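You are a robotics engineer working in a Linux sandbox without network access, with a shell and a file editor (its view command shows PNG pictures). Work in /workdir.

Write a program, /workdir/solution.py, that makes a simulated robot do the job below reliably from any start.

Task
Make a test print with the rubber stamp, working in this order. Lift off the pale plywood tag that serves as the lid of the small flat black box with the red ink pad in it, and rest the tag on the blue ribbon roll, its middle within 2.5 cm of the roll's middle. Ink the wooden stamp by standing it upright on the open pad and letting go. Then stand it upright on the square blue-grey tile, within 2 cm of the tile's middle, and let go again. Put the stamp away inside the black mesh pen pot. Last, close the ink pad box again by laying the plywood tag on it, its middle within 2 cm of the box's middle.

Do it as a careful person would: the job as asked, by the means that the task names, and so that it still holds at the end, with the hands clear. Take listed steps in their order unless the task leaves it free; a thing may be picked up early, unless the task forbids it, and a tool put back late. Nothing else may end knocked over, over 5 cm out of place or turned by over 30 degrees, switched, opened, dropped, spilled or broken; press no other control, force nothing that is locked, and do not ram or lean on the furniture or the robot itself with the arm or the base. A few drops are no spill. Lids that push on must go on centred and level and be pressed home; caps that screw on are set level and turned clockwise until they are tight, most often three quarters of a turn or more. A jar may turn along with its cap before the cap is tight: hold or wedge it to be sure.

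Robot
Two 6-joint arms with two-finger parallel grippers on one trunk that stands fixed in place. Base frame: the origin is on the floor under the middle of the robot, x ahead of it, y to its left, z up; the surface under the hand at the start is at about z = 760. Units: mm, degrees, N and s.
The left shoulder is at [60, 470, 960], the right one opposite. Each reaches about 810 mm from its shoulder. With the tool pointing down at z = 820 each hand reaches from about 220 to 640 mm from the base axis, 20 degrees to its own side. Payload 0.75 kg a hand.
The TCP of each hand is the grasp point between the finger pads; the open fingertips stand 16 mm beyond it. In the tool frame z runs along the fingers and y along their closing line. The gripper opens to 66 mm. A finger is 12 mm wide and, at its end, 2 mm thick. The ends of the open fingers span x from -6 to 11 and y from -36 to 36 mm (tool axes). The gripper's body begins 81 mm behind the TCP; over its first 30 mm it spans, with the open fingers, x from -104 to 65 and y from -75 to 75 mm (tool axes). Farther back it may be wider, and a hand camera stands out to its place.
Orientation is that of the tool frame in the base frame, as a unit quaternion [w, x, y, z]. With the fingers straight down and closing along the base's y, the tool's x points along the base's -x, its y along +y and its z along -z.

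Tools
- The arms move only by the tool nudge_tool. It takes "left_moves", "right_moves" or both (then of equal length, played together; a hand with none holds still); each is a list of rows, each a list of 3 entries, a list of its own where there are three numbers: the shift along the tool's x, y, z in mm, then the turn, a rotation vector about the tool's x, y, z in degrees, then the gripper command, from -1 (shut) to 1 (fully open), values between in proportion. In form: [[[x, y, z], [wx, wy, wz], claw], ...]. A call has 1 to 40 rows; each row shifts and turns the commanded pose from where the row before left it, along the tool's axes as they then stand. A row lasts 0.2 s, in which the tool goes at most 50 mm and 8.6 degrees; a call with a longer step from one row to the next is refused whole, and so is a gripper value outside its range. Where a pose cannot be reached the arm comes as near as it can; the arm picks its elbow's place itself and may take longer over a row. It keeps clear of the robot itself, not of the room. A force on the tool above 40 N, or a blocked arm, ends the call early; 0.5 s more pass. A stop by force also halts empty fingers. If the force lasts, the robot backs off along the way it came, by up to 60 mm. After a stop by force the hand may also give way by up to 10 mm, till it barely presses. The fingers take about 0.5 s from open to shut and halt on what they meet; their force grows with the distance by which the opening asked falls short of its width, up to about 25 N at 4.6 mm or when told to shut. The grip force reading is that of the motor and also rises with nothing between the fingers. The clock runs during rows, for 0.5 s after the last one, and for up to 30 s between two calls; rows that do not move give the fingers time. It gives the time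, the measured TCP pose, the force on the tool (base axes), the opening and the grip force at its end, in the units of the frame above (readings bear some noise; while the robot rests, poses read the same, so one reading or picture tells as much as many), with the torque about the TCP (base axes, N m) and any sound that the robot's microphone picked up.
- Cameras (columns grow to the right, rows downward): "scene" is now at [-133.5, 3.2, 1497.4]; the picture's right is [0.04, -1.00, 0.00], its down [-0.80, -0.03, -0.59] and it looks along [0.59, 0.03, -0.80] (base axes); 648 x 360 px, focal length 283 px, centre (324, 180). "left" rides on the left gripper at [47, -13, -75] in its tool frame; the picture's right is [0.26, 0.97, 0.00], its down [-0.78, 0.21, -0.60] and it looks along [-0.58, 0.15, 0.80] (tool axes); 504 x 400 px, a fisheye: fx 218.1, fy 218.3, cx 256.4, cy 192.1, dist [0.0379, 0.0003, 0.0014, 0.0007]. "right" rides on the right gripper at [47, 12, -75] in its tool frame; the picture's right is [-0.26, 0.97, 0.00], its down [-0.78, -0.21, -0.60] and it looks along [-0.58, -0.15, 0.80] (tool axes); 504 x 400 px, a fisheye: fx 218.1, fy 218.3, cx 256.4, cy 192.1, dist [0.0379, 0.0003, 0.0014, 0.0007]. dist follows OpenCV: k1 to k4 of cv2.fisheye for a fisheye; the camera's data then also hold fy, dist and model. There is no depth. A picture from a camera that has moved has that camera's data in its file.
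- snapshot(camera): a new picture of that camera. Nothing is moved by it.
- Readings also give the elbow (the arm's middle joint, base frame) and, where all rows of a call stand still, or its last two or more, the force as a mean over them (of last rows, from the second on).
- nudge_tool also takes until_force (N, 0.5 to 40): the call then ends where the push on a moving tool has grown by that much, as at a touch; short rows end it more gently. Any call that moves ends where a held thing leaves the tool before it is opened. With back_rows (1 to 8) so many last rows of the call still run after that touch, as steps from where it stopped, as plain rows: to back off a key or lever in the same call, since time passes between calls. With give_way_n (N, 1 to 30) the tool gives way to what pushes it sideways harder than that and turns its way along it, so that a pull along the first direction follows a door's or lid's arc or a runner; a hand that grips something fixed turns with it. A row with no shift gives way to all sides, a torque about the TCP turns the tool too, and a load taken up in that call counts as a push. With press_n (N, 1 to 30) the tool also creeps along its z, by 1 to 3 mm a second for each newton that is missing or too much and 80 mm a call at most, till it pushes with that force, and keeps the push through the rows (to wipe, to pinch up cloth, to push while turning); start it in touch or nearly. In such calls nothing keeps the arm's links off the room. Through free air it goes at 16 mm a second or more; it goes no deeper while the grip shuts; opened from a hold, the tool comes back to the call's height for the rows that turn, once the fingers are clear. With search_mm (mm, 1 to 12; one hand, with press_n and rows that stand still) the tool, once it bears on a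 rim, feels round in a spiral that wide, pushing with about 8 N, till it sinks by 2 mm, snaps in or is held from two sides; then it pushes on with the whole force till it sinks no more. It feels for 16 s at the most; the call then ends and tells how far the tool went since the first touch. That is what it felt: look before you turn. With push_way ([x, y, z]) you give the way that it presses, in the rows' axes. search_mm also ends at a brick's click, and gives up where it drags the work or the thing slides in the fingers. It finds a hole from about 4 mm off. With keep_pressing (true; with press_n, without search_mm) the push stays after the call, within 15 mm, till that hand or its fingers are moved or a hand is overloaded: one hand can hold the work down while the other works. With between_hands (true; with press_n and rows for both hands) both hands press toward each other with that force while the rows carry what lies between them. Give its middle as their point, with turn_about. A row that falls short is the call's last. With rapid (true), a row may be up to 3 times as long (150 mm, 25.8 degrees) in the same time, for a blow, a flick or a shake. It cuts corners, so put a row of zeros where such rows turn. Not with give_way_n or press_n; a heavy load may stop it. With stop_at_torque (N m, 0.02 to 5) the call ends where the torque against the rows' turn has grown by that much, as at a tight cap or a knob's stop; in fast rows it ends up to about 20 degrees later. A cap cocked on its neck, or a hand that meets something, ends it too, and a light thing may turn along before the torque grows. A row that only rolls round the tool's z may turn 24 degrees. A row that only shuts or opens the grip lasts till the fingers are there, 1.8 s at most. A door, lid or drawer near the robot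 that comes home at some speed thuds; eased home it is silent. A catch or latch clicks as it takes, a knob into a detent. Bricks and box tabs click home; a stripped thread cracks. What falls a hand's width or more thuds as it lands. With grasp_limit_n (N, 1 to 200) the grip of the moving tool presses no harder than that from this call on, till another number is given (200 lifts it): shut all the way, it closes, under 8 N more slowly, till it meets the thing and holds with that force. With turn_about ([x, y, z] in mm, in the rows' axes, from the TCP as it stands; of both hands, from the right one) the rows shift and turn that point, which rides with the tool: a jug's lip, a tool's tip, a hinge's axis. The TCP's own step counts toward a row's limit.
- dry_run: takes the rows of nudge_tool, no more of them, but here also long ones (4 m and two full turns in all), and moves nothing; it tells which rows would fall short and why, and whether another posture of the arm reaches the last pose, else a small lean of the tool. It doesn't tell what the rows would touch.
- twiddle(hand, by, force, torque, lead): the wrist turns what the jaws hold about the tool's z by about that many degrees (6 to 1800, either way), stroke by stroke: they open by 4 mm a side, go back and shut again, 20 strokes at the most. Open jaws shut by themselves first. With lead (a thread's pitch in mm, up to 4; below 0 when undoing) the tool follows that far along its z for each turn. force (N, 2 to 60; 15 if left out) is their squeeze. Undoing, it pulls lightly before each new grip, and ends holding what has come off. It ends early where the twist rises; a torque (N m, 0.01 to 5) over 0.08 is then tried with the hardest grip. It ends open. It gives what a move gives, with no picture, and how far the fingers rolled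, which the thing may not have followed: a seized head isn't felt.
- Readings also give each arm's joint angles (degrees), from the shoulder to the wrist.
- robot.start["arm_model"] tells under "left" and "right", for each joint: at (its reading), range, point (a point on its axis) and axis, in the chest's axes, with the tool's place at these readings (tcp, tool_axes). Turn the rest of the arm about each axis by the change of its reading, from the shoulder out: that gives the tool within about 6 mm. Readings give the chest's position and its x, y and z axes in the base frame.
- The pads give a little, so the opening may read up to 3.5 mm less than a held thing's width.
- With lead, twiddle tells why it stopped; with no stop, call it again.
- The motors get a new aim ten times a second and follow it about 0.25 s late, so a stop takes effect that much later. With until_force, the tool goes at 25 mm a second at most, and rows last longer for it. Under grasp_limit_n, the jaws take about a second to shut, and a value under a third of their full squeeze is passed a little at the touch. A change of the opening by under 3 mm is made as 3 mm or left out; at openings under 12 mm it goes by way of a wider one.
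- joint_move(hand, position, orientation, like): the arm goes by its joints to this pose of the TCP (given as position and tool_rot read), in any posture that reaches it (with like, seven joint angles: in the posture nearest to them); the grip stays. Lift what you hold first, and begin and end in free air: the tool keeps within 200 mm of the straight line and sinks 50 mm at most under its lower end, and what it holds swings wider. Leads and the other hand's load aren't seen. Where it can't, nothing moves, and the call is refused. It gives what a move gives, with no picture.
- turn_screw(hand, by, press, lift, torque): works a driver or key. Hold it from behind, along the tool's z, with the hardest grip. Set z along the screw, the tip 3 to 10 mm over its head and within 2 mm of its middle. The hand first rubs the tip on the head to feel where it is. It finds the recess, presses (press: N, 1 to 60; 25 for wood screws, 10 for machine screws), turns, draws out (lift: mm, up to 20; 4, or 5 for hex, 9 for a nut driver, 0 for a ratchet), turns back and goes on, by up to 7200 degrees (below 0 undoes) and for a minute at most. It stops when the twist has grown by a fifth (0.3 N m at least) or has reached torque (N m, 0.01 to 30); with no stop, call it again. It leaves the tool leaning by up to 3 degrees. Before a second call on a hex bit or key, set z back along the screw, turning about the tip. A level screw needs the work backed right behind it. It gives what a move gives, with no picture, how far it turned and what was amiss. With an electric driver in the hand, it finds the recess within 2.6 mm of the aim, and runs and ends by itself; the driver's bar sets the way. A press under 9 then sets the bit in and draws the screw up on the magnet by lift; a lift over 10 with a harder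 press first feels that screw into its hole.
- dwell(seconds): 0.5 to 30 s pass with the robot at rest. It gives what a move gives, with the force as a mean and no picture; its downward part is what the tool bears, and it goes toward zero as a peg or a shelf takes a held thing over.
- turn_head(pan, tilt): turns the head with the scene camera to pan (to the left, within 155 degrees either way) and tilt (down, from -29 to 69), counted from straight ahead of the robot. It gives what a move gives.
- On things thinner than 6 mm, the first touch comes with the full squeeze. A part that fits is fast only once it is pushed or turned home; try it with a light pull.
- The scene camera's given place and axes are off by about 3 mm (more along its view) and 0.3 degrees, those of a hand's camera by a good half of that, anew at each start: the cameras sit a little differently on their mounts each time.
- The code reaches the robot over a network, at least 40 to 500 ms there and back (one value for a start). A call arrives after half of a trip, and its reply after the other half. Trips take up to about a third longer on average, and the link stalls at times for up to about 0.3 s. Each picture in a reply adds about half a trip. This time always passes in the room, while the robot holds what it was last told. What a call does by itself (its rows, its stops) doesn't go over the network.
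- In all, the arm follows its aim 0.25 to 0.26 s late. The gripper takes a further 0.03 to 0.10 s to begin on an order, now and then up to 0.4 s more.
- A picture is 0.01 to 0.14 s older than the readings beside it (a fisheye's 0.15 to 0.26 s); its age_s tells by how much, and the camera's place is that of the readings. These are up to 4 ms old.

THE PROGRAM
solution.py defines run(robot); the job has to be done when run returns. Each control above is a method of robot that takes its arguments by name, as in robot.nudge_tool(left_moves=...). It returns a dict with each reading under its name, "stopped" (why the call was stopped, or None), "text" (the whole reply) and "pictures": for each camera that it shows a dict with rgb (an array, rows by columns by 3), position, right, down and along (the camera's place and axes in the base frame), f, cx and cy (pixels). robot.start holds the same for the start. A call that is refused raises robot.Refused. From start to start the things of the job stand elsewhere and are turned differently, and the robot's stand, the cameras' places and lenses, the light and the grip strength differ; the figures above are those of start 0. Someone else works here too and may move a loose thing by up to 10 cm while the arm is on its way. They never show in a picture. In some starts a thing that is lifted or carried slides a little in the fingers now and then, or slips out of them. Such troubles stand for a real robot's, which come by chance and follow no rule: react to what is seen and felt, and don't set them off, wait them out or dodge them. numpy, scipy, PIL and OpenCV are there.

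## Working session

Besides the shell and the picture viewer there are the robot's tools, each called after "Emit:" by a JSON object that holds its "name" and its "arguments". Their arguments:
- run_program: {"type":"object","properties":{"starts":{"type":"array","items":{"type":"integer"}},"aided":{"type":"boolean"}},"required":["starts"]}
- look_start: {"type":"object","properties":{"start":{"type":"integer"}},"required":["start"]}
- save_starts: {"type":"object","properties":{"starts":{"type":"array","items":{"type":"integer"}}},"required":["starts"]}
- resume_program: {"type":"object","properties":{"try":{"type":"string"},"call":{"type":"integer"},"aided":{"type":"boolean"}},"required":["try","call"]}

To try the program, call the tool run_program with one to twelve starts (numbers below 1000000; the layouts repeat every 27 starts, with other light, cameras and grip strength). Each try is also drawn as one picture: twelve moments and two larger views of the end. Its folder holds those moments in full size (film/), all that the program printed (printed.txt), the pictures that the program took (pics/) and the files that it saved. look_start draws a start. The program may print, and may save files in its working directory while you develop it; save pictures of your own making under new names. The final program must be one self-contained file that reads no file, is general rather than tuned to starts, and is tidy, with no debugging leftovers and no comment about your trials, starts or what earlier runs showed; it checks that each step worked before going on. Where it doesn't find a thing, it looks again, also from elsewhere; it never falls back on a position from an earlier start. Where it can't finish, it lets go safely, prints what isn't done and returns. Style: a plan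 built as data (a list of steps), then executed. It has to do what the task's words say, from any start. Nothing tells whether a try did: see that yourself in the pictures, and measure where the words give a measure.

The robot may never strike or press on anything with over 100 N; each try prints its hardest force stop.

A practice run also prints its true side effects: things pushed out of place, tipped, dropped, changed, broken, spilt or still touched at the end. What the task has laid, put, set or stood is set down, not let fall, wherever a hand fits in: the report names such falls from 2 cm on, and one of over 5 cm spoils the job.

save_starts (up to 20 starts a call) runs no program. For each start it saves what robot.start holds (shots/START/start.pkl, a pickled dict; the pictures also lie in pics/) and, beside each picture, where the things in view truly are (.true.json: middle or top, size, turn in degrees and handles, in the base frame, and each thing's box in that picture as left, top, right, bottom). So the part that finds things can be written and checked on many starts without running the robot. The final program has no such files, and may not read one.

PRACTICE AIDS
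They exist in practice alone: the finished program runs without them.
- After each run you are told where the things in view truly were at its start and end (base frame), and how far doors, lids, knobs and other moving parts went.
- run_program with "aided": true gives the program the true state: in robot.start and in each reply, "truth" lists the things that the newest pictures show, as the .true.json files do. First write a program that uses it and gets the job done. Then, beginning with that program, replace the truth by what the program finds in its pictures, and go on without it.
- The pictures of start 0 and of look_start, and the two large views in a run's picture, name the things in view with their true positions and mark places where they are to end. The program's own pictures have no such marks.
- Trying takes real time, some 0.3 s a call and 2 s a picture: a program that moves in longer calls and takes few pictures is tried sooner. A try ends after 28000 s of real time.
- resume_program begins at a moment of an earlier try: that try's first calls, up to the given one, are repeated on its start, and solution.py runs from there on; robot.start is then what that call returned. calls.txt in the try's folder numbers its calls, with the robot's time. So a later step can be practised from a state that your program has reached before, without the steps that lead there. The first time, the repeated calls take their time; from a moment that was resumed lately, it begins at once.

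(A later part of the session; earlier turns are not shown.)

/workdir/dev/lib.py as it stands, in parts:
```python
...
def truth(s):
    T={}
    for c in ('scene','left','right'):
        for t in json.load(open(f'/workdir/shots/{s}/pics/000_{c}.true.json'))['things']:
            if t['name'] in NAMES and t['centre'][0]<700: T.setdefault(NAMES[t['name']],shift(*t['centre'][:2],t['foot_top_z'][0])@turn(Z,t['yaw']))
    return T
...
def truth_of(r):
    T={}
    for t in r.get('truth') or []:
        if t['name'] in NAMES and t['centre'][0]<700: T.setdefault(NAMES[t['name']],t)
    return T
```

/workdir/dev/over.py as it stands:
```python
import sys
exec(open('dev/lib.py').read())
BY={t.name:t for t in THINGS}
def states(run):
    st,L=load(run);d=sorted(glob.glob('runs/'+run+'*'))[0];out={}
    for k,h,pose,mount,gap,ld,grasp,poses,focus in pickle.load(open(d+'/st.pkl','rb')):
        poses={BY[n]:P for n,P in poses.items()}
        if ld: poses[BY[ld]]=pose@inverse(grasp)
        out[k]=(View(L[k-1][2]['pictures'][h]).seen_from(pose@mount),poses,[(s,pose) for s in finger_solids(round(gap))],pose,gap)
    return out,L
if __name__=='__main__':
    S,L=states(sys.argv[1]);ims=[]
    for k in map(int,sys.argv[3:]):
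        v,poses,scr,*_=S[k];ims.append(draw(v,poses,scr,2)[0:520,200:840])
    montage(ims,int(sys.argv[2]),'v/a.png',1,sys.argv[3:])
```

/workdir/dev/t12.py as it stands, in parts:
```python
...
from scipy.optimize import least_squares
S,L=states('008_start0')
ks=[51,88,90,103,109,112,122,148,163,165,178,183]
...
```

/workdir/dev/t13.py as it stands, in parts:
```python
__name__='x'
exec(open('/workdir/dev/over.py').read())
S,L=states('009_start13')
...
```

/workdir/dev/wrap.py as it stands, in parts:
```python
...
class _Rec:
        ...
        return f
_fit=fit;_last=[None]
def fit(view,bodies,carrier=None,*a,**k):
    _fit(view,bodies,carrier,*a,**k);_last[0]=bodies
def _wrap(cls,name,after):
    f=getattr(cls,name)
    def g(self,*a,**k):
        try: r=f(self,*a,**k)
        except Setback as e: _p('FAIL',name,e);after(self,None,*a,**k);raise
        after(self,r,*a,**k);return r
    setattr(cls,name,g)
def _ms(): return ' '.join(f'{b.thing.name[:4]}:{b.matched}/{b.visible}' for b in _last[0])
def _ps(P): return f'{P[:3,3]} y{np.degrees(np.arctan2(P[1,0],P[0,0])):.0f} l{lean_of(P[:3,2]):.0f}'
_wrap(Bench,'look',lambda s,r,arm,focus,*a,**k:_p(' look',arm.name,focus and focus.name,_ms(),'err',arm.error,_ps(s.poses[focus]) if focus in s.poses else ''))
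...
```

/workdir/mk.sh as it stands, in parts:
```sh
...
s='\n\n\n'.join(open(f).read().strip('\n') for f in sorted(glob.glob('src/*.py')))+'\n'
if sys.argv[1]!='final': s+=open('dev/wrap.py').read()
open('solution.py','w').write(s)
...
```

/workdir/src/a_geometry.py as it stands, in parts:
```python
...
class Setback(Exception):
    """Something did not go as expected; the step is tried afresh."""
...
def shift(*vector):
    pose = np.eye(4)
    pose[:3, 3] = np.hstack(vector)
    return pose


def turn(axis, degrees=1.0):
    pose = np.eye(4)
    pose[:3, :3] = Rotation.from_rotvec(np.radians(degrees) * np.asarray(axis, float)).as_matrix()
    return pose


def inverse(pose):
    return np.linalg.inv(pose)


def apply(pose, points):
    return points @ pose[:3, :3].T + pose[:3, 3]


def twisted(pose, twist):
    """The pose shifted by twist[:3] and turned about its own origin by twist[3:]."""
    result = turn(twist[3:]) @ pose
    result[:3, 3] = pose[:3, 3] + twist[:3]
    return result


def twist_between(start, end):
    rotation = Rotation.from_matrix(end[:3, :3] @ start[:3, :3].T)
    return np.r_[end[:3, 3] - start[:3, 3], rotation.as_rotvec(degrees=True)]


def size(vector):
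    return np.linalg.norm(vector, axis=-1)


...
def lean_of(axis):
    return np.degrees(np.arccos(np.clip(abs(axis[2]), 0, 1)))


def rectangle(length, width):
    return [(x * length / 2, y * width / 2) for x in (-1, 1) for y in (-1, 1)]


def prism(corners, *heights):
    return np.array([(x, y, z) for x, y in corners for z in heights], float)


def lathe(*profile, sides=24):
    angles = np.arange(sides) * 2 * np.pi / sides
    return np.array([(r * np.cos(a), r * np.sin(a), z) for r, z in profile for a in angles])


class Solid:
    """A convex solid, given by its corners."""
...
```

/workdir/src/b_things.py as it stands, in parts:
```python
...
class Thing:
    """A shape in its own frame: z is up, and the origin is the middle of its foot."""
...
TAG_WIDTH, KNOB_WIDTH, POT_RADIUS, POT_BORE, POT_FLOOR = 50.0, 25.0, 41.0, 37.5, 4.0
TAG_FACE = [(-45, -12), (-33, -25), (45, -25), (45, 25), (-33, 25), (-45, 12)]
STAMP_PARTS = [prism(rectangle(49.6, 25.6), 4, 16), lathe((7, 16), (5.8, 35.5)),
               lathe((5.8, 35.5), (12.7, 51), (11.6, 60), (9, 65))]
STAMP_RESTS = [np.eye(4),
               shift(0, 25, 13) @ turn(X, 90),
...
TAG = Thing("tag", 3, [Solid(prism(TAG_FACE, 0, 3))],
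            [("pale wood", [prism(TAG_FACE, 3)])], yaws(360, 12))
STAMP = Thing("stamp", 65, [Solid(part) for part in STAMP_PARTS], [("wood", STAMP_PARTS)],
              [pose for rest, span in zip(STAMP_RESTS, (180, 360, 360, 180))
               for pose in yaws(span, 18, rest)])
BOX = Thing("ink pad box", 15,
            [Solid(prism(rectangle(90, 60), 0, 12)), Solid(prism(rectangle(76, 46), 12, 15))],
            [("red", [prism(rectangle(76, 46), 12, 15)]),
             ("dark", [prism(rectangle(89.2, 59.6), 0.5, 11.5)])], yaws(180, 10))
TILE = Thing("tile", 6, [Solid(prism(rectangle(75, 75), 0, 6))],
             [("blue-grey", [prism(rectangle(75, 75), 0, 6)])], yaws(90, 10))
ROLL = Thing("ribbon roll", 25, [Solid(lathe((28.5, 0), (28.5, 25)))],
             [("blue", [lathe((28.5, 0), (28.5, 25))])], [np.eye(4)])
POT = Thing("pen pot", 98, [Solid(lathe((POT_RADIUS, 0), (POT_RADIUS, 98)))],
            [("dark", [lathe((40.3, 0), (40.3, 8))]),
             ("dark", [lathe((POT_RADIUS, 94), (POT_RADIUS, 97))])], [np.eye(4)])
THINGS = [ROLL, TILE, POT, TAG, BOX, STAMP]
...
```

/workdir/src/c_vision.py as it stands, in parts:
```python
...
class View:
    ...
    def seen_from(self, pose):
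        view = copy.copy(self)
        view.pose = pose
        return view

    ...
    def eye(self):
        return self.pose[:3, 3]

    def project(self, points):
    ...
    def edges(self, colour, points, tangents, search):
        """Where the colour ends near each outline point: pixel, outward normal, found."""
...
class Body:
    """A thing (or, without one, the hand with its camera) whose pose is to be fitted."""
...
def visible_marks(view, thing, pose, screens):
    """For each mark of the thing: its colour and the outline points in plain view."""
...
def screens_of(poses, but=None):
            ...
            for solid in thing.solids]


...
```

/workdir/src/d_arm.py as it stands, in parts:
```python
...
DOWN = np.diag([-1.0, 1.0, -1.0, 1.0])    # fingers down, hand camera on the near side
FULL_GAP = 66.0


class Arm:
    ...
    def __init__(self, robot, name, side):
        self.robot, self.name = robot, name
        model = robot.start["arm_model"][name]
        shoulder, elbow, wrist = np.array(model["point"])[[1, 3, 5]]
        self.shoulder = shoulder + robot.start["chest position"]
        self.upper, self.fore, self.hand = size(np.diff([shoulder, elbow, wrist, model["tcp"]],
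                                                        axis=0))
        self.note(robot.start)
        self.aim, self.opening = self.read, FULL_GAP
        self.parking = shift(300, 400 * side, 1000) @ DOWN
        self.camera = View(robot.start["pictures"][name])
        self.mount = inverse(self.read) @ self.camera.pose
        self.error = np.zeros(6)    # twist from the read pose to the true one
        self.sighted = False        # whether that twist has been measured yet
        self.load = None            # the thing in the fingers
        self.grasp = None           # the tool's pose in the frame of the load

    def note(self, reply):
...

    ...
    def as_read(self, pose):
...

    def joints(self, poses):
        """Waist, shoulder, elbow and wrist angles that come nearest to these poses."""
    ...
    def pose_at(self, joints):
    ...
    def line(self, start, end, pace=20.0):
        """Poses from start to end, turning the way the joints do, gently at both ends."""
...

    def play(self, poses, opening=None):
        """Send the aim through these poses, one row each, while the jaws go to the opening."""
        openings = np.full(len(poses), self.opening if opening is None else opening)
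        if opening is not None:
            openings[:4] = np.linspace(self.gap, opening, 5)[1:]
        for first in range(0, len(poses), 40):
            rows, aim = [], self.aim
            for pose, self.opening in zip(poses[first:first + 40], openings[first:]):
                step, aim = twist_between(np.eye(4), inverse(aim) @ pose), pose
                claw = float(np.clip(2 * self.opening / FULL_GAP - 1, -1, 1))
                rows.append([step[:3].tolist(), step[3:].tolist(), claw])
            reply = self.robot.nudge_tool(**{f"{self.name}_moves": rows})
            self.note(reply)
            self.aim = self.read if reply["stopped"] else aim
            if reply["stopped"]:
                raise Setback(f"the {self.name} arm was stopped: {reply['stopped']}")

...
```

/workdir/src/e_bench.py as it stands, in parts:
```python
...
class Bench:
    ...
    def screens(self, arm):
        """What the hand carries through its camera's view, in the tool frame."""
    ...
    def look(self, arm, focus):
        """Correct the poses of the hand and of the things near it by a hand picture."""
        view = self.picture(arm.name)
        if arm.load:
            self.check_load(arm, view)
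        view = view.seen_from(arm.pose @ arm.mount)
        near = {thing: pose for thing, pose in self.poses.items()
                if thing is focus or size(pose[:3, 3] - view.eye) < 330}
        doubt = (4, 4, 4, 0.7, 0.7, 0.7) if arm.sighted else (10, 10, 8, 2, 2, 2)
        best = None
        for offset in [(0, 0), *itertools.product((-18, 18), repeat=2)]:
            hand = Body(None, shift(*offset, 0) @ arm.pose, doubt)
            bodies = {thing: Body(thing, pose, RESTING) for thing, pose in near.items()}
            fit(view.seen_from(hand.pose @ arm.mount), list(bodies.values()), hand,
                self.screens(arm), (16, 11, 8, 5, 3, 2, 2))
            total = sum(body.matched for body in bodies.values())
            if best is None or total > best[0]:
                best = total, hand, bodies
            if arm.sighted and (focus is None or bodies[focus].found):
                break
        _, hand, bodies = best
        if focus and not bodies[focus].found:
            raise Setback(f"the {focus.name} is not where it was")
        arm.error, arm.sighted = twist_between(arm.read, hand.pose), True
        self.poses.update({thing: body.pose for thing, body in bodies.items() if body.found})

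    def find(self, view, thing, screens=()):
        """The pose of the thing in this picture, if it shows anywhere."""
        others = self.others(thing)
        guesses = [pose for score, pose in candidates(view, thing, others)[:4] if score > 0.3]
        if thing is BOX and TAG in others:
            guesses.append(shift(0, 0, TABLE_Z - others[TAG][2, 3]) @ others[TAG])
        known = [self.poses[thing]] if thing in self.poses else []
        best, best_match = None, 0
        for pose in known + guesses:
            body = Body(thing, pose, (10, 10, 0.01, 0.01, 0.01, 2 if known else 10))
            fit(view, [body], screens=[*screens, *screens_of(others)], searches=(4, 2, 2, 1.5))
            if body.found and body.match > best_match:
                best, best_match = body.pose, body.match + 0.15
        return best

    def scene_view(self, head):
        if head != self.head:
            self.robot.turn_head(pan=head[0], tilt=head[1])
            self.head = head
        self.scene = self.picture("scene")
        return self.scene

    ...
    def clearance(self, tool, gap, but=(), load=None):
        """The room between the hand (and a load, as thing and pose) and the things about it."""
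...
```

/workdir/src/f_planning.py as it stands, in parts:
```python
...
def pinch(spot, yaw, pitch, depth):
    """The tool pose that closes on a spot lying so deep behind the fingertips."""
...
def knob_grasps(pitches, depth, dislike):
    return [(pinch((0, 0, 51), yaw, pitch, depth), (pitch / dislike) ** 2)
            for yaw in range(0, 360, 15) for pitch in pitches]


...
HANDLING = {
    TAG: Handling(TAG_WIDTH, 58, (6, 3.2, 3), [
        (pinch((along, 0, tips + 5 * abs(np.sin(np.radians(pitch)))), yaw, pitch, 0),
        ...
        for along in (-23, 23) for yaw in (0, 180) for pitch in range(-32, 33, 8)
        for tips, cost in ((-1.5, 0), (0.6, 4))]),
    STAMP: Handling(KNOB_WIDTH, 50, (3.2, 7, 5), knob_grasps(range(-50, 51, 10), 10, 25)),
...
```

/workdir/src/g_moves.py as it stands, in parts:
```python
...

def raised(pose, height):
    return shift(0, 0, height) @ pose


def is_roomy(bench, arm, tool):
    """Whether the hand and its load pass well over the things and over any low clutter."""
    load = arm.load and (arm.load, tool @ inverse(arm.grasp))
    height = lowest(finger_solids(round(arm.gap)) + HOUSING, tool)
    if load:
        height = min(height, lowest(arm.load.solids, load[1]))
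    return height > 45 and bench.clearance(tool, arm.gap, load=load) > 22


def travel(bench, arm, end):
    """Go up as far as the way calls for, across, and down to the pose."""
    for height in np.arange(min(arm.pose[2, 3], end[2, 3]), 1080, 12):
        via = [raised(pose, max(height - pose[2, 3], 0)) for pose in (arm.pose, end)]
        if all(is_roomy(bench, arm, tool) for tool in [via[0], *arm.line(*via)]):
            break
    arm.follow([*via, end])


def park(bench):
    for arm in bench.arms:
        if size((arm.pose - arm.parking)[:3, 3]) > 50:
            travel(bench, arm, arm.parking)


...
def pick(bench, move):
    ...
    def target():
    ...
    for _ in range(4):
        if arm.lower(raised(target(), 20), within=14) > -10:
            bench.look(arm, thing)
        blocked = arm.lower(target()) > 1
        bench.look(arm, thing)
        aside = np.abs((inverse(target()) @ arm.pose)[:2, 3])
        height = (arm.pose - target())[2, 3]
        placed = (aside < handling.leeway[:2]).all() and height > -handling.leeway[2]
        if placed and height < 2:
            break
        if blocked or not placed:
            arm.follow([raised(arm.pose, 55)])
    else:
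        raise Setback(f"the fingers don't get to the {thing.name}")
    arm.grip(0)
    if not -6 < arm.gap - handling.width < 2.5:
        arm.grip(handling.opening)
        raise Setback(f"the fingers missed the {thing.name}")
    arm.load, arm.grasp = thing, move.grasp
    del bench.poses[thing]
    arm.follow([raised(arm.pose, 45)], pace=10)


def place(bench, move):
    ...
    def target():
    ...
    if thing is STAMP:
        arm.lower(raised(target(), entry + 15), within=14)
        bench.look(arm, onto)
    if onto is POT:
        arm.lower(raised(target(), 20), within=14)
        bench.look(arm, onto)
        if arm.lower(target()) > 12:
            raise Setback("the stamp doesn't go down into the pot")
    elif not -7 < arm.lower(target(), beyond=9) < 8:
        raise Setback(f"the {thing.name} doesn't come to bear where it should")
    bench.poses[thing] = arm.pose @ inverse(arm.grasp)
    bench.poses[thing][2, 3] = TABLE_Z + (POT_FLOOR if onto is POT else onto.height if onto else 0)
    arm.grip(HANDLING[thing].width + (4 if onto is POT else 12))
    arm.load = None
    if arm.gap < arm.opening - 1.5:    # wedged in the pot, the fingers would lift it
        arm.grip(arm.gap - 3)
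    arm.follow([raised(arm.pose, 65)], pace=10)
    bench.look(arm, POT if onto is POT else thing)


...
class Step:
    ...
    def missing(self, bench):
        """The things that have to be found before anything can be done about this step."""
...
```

View /workdir/v/a.png

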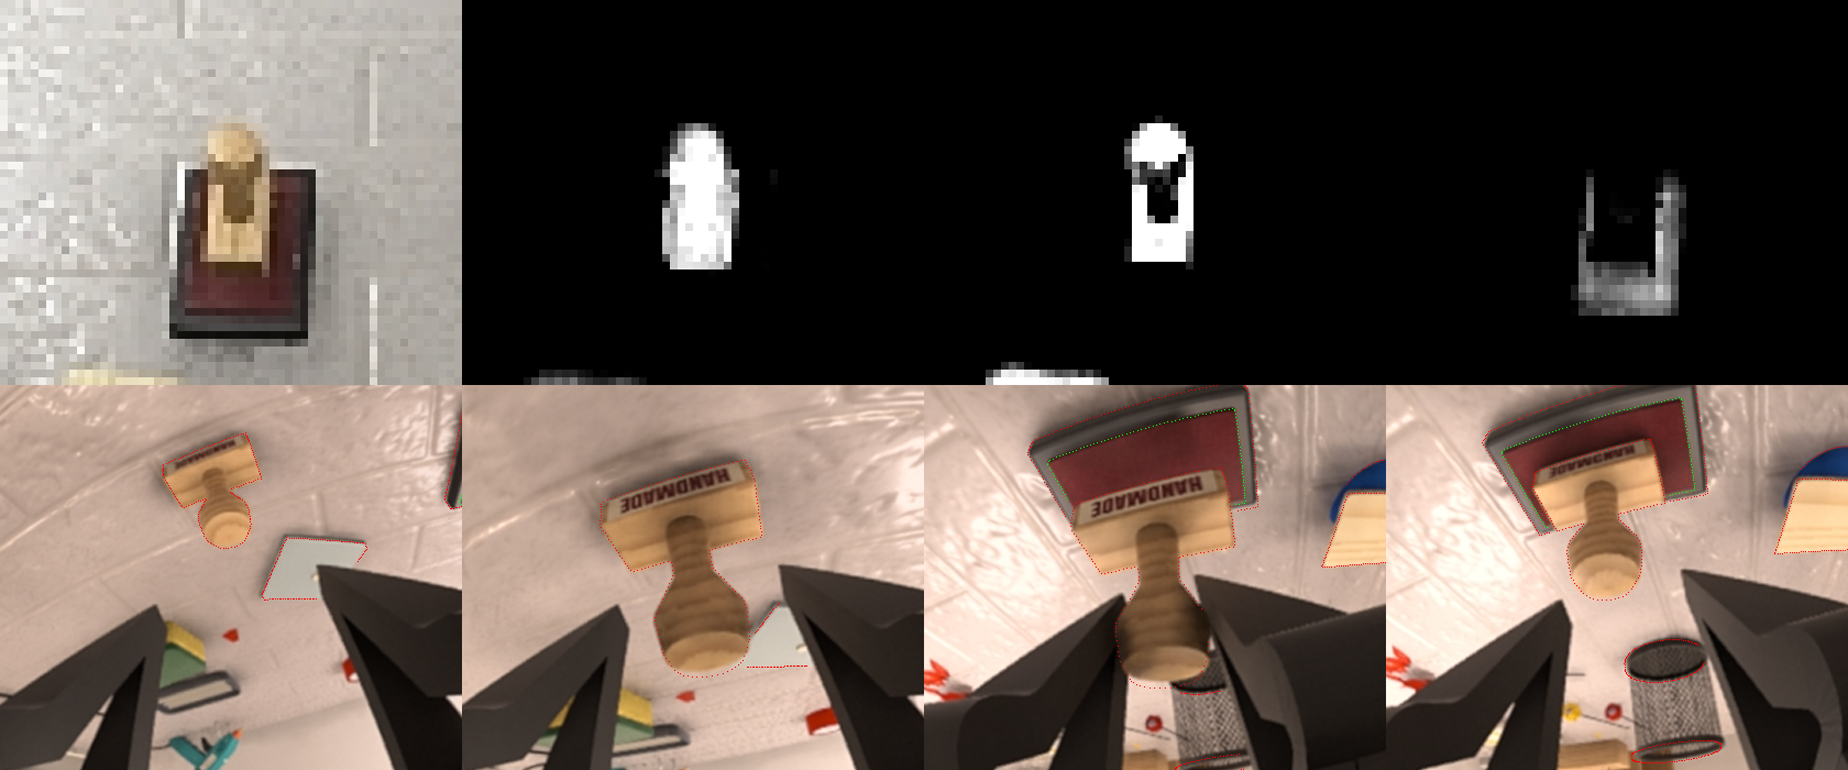

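```bash
cd /workdir && cat > dev/t14.py <<'E'
__name__='x'
exec(open('/workdir/dev/over.py').read())
from scipy.optimize import least_squares
P0=dict(sL=49.6,sW=25.6,s0=4,s1=16,n0=7,n1=5.8,z1=35.5,r2=12.7,z2=51,r3=11.6,z3=58,r4=8,z4=64,tS=75,t0=0,t1=6,bL=89.2,bW=59.6,b0=.5,b1=11.5,pL=76,pW=46,p1=15,o0=40.3,oz=8,o1=41,oa=94,ob=97,rr=28.5,rz=25)
names=list(P0);p0=np.array([P0[n] for n in names],float)
def shapes(p):
    q=dict(zip(names,p));g=lambda *a:[q[n] for n in a]
    return {STAMP:[("wood",[prism(rectangle(*g('sL','sW')),*g('s0','s1')),lathe(g('n0','s1'),g('n1','z1')),lathe(g('n1','z1'),g('r2','z2'),g('r3','z3'),g('r4','z4'))])],
    TILE:[("blue-grey",[prism(rectangle(*g('tS','tS')),*g('t0','t1'))])],
    BOX:[("red",[prism(rectangle(*g('pL','pW')),12,q['p1'])]),("dark",[prism(rectangle(*g('bL','bW')),*g('b0','b1'))])],
    POT:[("dark",[lathe((q['o0'],0),g('o0','oz'))]),("dark",[lathe(g('o1','oa'),g('o1','ob'))])],
    ROLL:[("blue",[lathe((q['rr'],0),g('rr','rz'))])],TAG:TAG.marks}
views=[]
for run in ['008_start0']+[f'009_start{s}' for s in (4,9,13,21,22,26)]:
    S,L=states(run)
    for k,(v,poses,scr,pose,gap) in S.items():
        T=truth_of(L[k-1][2]);TP={}
        for th,t in T.items():
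            if t.get('tilt',0)>1 or th not in poses: continue
            if th in(TAG,STAMP) and t['foot_top_z'][0] not in (760,766,775,785): TP=None;break
            P=shift(*t['centre'][:2],t['foot_top_z'][0])@turn(Z,t['yaw']);TP[th]=P
        if not TP or len(TP)<2 or gap<27 or 47<gap<49.5: continue
        if STAMP in T and STAMP not in TP: continue
        off=np.median([(TP[t]-poses[t])[:3,3] for t in TP],0)
        v.colours={c:m.astype(np.float16) for c,m in v.colours.items()};v.rgb=v.rgb.astype(np.uint8)
        views.append([v,TP,[(s,inverse(pose)@P) for s,P in scr],shift(off)@pose,inverse(pose)@v.pose])
    del S,L
print(len(views));p=p0.copy()
for it in range(4):
    sh=shapes(p);D=[shapes(p+np.eye(len(p))[i]*.2) for i in range(len(p))]
    for th in THINGS: th.marks=sh[th]
    H=np.diag(np.full(len(p),30.));g=(p0-p)*30*.2;res={th:[] for th in THINGS}
    for V in views:
        v,TP,scr,pose,mount=V;v=copy.copy(v);v.rgb=v.rgb.astype(np.float32);v.colours={c:m.astype(np.float32) for c,m in v.colours.items()}
        hand=Body(None,pose,(8,8,8,3,3,3));bs=[Body(t,P,(.3,.3,.01,.02,.02,.3)) for t,P in TP.items() if size(P[:3,3]-pose[:3,3])<300]
        fit(v.seen_from(pose@mount),bs,hand,scr,(8,5,3,2) if it==0 else (3,2));V[3]=hand.pose;v=v.seen_from(hand.pose@mount)
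        Jp=[];Jc=[];R=[];n=6*(1+len(bs))
        for bi,b in enumerate(bs,1):
            for mi,(c,parts) in enumerate(b.thing.marks):
                keep=b.thing.marks;b.thing.marks=[keep[mi]]
                got=list(visible_marks(v,b.thing,b.pose,[(s,hand.pose@P) for s,P in scr]+screens_of({x.thing:x.pose for x in bs},b.thing)));b.thing.marks=keep
                if not got: continue
                _,pts,tn=got[0];px,nr,ok=v.edges(c,pts,tn,2);pts,tn,px,nr=pts[ok],tn[ok],px[ok],nr[ok]
                if len(pts)<3: continue
                C=apply(b.pose,np.vstack(parts));d=C[None]-pts[:,None];al=(d*tn[:,None]).sum(2);on=size(d-al[...,None]*tn[:,None])<1e-3
                i=np.argmin(np.where(on&(al>=0),al,1e9),1);j=np.argmin(np.where(on&(al<0),-al,1e9),1);a=np.arange(len(pts));t=-al[a,j]/(al[a,i]-al[a,j]+1e-9)
                m=((v.project(pts)-px)*nr).sum(1);sl=np.column_stack([(((v.project(pts+.1*e)-px)*nr).sum(1)-m)/.1 for e in np.eye(3)])
                dC=np.array([(np.vstack(x[b.thing][mi][1])-np.vstack(parts))/.2 for x in D])@b.pose[:3,:3].T
                Jp.append((((dC[:,i]*t[:,None]+dC[:,j]*(1-t)[:,None]))*sl).sum(2).T)
                rows=np.zeros((len(pts),n))
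                for slot,sg,o in((0,-1,hand.pose),(bi,1,b.pose)): rows[:,6*slot:6*slot+6]=sg*np.c_[sl,np.cross(np.radians(pts-o[:3,3]),sl)]
                Jc.append(rows);R.append(m);res[b.thing]+=list(m)
        if not R: continue
        Jp,Jc,R=np.vstack(Jp),np.vstack(Jc),np.hstack(R);w=1/(1+(R/.6)**2)
        st_=np.r_[np.full(6,.01),np.hstack([1/np.array(b.doubt)**2 for b in bs])*4]
        A=(Jc.T*w)@Jc+np.diag(st_);B=(Jc.T*w)@Jp;gc=-(Jc.T*w)@R-st_*np.r_[np.zeros(6),np.hstack([twist_between(TP[b.thing],b.pose) for b in bs])]
        H+=(Jp.T*w)@Jp-B.T@np.linalg.solve(A,B);g+=-(Jp.T*w)@R-B.T@np.linalg.solve(A,gc)
    p=p+np.linalg.solve(H,g)
    print({th.name:(len(r),round(float(np.median(np.abs(r))),2)) for th,r in res.items()})
print(' '.join(f'{n}={x:.1f}' for n,x in zip(names,p)))
E
python dev/t14.py
```

```text
126
{'ribbon roll': (1803, 0.29), 'tile': (11677, 0.39), 'pen pot': (8345, 0.43), 'tag': (9238, 0.2), 'ink pad box': (15603, 0.34), 'stamp': (13899, 0.5)}
{'ribbon roll': (1822, 0.28), 'tile': (11527, 0.34), 'pen pot': (8699, 0.34), 'tag': (9240, 0.19), 'ink pad box': (15462, 0.27), 'stamp': (13847, 0.44)}
{'ribbon roll': (1832, 0.27), 'tile': (11372, 0.3), 'pen pot': (8854, 0.33), 'tag': (9235, 0.18), 'ink pad box': (15358, 0.25), 'stamp': (13790, 0.4)}
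{'ribbon roll': (1828, 0.26), 'tile': (11259, 0.26), 'pen pot': (8915, 0.32), 'tag': (9234, 0.17), 'ink pad box': (15341, 0.25), 'stamp': (13784, 0.38)}
sL=49.0 sW=25.0 s0=4.6 s1=15.8 n0=7.0 n1=5.6 z1=35.8 r2=12.8 z2=50.4 r3=11.2 z3=60.3 r4=10.0 z4=62.2 tS=73.7 t0=4.3 t1=5.5 bL=88.8 bW=59.1 b0=0.8 b1=11.0 pL=74.7 pW=45.0 p1=15.4 o0=40.8 oz=9.3 o1=40.9 oa=91.7 ob=97.2 rr=28.6 rz=25.6
```

```bash
cd /workdir && cat > dev/ed.py <<'E'
import re
def sub(p,a,b):
    s=open(p).read();assert a in s,(p,a);open(p,'w').write(s.replace(a,b))
def between(p,a,b,new):
    s=open(p).read();i=s.index(a);j=s.index(b,i) if b else len(s);open(p,'w').write(s[:i]+new+s[j:])
E
python - <<'E'
exec(open('dev/ed.py').read())
B='src/b_things.py'
between(B,'STAMP_PARTS =','STAMP_RESTS','''STAMP_PARTS = [prism(rectangle(49, 25), 4.6, 15.8), lathe((7, 15.8), (5.6, 35.8)),
               lathe((5.6, 35.8), (12.8, 50.4), (11.2, 60.3), (10, 62.2))]
''')
sub(B,'STAMP = Thing("stamp", 65, [Solid(part) for part in STAMP_PARTS], [("wood", STAMP_PARTS)],','STAMP = Thing("stamp", 65, [Solid(prism(rectangle(50, 26), 0, 16)), *map(Solid, STAMP_PARTS[1:])],\n              [("wood", STAMP_PARTS)],')
sub(B,'("red", [prism(rectangle(76, 46), 12, 15)])','("red", [prism(rectangle(74.7, 45), 12, 15.3)])')
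sub(B,'rectangle(89.2, 59.6), 0.5, 11.5','rectangle(88.8, 59.1), 0.8, 11')
sub(B,'("blue-grey", [prism(rectangle(75, 75), 0, 6)])','("blue-grey", [prism(rectangle(73.6, 73.6), 4.3, 5.5)])')
sub(B,'("blue", [lathe((28.5, 0), (28.5, 25))])','("blue", [lathe((28.6, 0), (28.6, 25.4))])')
sub(B,'lathe((40.3, 0), (40.3, 8))','lathe((40.8, 0), (40.8, 9.3))')
sub(B,'(POT_RADIUS, 94), (POT_RADIUS, 97)','(POT_RADIUS, 92), (POT_RADIUS, 97.2)')
D='src/d_arm.py'
sub(D,'FULL_GAP = 66.0\n','FULL_GAP = 66.0\nSHOULDER_LEAD = 1.3    # a rising shoulder sticks till its aim is this far ahead\n')
sub(D,'''        self.aim, self.opening = self.read, FULL_GAP
''','''        self.aim = self.sent = self.read    # the pose aimed at, without and with that lead
        self.opening = FULL_GAP
''')
between(D,'    def play(',None,'''    def play(self, poses, leads=0.0, openings=None):
        """Send the aim through these poses, one row each."""
        leads = np.broadcast_to(leads, len(poses))
        openings = openings or [self.opening] * len(poses)
        for first in range(0, len(poses), 40):
            rows = []
            for pose, lead, opening in list(zip(poses, leads, openings))[first:first + 40]:
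                sent = self.pose_at(self.joints(pose) - (0, lead, 0, 0, 0, 0))
                step = twist_between(np.eye(4), inverse(self.sent) @ sent)
                rows.append([step[:3].tolist(), step[3:].tolist(), 2 * opening / FULL_GAP - 1])
                self.aim, self.sent, self.opening = pose, sent, opening
            reply = self.robot.nudge_tool(**{f"{self.name}_moves": rows})
            self.note(reply)
            if reply["stopped"]:
                self.aim = self.sent = self.read
                raise Setback(f"the {self.name} arm was stopped: {reply['stopped']}")

    def follow(self, waypoints, pace=20.0):
        """Go through true poses, to within the joints' friction."""
        stops = [self.aim]
        for pose in map(self.as_read, waypoints):
            if size(twist_between(stops[-1], pose)) > 0.5:
                stops.append(pose)
        poses = [pose for start, end in zip(stops, stops[1:])
                 for pose in self.line(start, end, pace)]
        if poses:
            rising = np.diff(self.joints(np.array([self.aim, *poses]))[:, 1]) < 0
            self.play(poses + poses[-1:], SHOULDER_LEAD * np.r_[rising, rising[-1]])

    def rise(self, height):
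        self.follow([twisted(raised(self.aim, height), self.error)], pace=10.0)

    def lower(self, target, within=0.9, beyond=0.0):
        """Come down to a true pose, or till the tool bears on something; gives the height left.

        The joints stick, so the aim only ever goes down, by what is still missing.
        """
        stuck = 0.0
        for _ in range(20):
            miss = (target - self.pose)[:3, 3]
            height, lag = -miss[2], (self.read - self.aim)[2, 3]
            bearing = (stuck > 4 and lag > 9) or (stuck > 2 and beyond > 0 and height < 3)
            if bearing or height + beyond < within:
                break
            if height > 9:
                drop = min(height - (5 if height < 18 else 11), 25) + max(-lag, 0)
            else:
                drop = np.clip(height + beyond, 1.5, 2.7) + max(-lag, 0)
            aim, before = self.as_read(target), self.read[2, 3]
            aim[:3, 3] = self.aim[:3, 3] + np.r_[miss[:2] * np.clip(height / 15, 0, 0.9), -drop]
            poses = self.line(self.aim, aim, pace=8.0)
            self.play(poses + poses[-1:])
            stuck = stuck + drop if before - self.read[2, 3] < 0.3 * drop else 0.0
        return (self.pose - target)[2, 3]

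    def grip(self, opening):
        """Work the jaws in a few steps, with the downward push eased."""
        steps = int(np.clip(abs(opening - self.gap) / 8, 1, 4))
        openings = np.clip(np.linspace(self.gap, opening, steps + 1)[1:], 0, FULL_GAP).tolist()
        self.play([self.aim] * (steps + 2), SHOULDER_LEAD / 2, openings + [opening] * 2)
''')
sub('src/a_geometry.py','def inverse(pose):','def raised(pose, height):\n    return shift(0, 0, height) @ pose\n\n\ndef inverse(pose):')
G='src/g_moves.py'
between(G,'def raised(','def is_roomy','')
sub(G,'return height > 45 and bench.clearance(tool, arm.gap, load=load) > 22','return height > 48 and bench.clearance(tool, arm.gap, load=load) > 27')
between(G,'def travel(','def park','''def travel(bench, arm, end):
    """Go up as far as the way calls for, across, and down to the pose."""
    start = twisted(arm.aim, arm.error)
    for height in np.arange(min(start[2, 3], end[2, 3]), 1080, 12):
        via = [raised(pose, max(height - pose[2, 3], 0)) for pose in (start, end)]
        if all(is_roomy(bench, arm, tool) for tool in [via[0], *arm.line(*via)]):
            break
    arm.follow([*via, end])


''')
sub(G,'arm.follow([raised(arm.pose, 55)])','arm.rise(55)')
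sub(G,'arm.follow([raised(arm.pose, 45)], pace=10)','arm.rise(55)')
sub(G,'arm.follow([raised(arm.pose, 65)], pace=10)','arm.rise(75)')
sub(G,'if not -6 < arm.gap - handling.width < 2.5:','if not -6 < arm.gap - handling.width < 0.8:')
sub(G,'elif not -7 < arm.lower(target(), beyond=9) < 8:','elif not -7 < arm.lower(target(), beyond=8 if thing is TAG else 2.5) < 9:')
sub(G,'(4 if onto is POT else 12)','(4 if onto is POT else 7 if thing is TAG else 14)')
sub(G,'arm.gap < arm.opening - 1.5','onto is POT and arm.gap < arm.opening - 1.5')
F='src/f_planning.py'
sub(F,'58, (6, 3.2, 3)','58, (6, 3.2, 1.7)');sub(F,'((-1.5, 0), (0.6, 4))','((-1.0, 0), (0.6, 4))');sub(F,'pinch((0, 0, 51)','pinch((0, 0, 50.5)')
sub(G,'placed and height < 2:','placed and height < 1.7:')
E='src/e_bench.py'
sub(E,'''        if focus and not bodies[focus].found:
            raise Setback(f"the {focus.name} is not where it was")
''','''        if focus and not bodies[focus].found:
            del self.poses[focus]
            pose = self.find(view, focus, [(solid, arm.pose @ at) for solid, at in screens])
            if pose is not None:
                self.poses[focus] = pose
                self.seen.add(focus)
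            raise Setback(f"the {focus.name} is not where it was")
''')
sub(E,'''        best = None
        for offset''','''        screens, best = self.screens(arm), None
        for offset''')
sub(E,'self.screens(arm), (16,','screens, (16,')
between(E,'        known = [','    def scene_view','''        options = [(pose, -0.2 * (lean_of(pose[:3, 2]) > 30), 10) for pose in guesses]
        if thing in self.poses:
            options.append((self.poses[thing], 0.2, 2))
        found = []
        for pose, credit, yaw_doubt in options:
            body = Body(thing, pose, (10, 10, 0.01, 0.01, 0.01, yaw_doubt))
            fit(view, [body], screens=[*screens, *screens_of(others)], searches=(4, 2, 2, 1.5))
            if body.found:
                found.append((body.match + credit, body.pose))
        return max(found, key=lambda item: item[0])[1] if found else None

''')
p='dev/wrap.py'
sub(p,"    _fit(view,bodies,carrier,*a,**k);_last[0]=bodies","    _fit(view,bodies,carrier,*a,**k)\n    if carrier is None or _last[1] is not view.rgb or sum(b.matched for b in bodies)>=_last[2]: _last[0]=bodies\n    if carrier is not None: _last[1:]=view.rgb,sum(b.matched for b in _last[0])")
sub(p,"_last=[None]","_last=[None,None,0]")
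sub(p,"for b in _last[0])\ndef _ps","for b in _last[0] if b.visible)\ndef _ps")
E
./mk.sh dev
```

```text
(no output)
```

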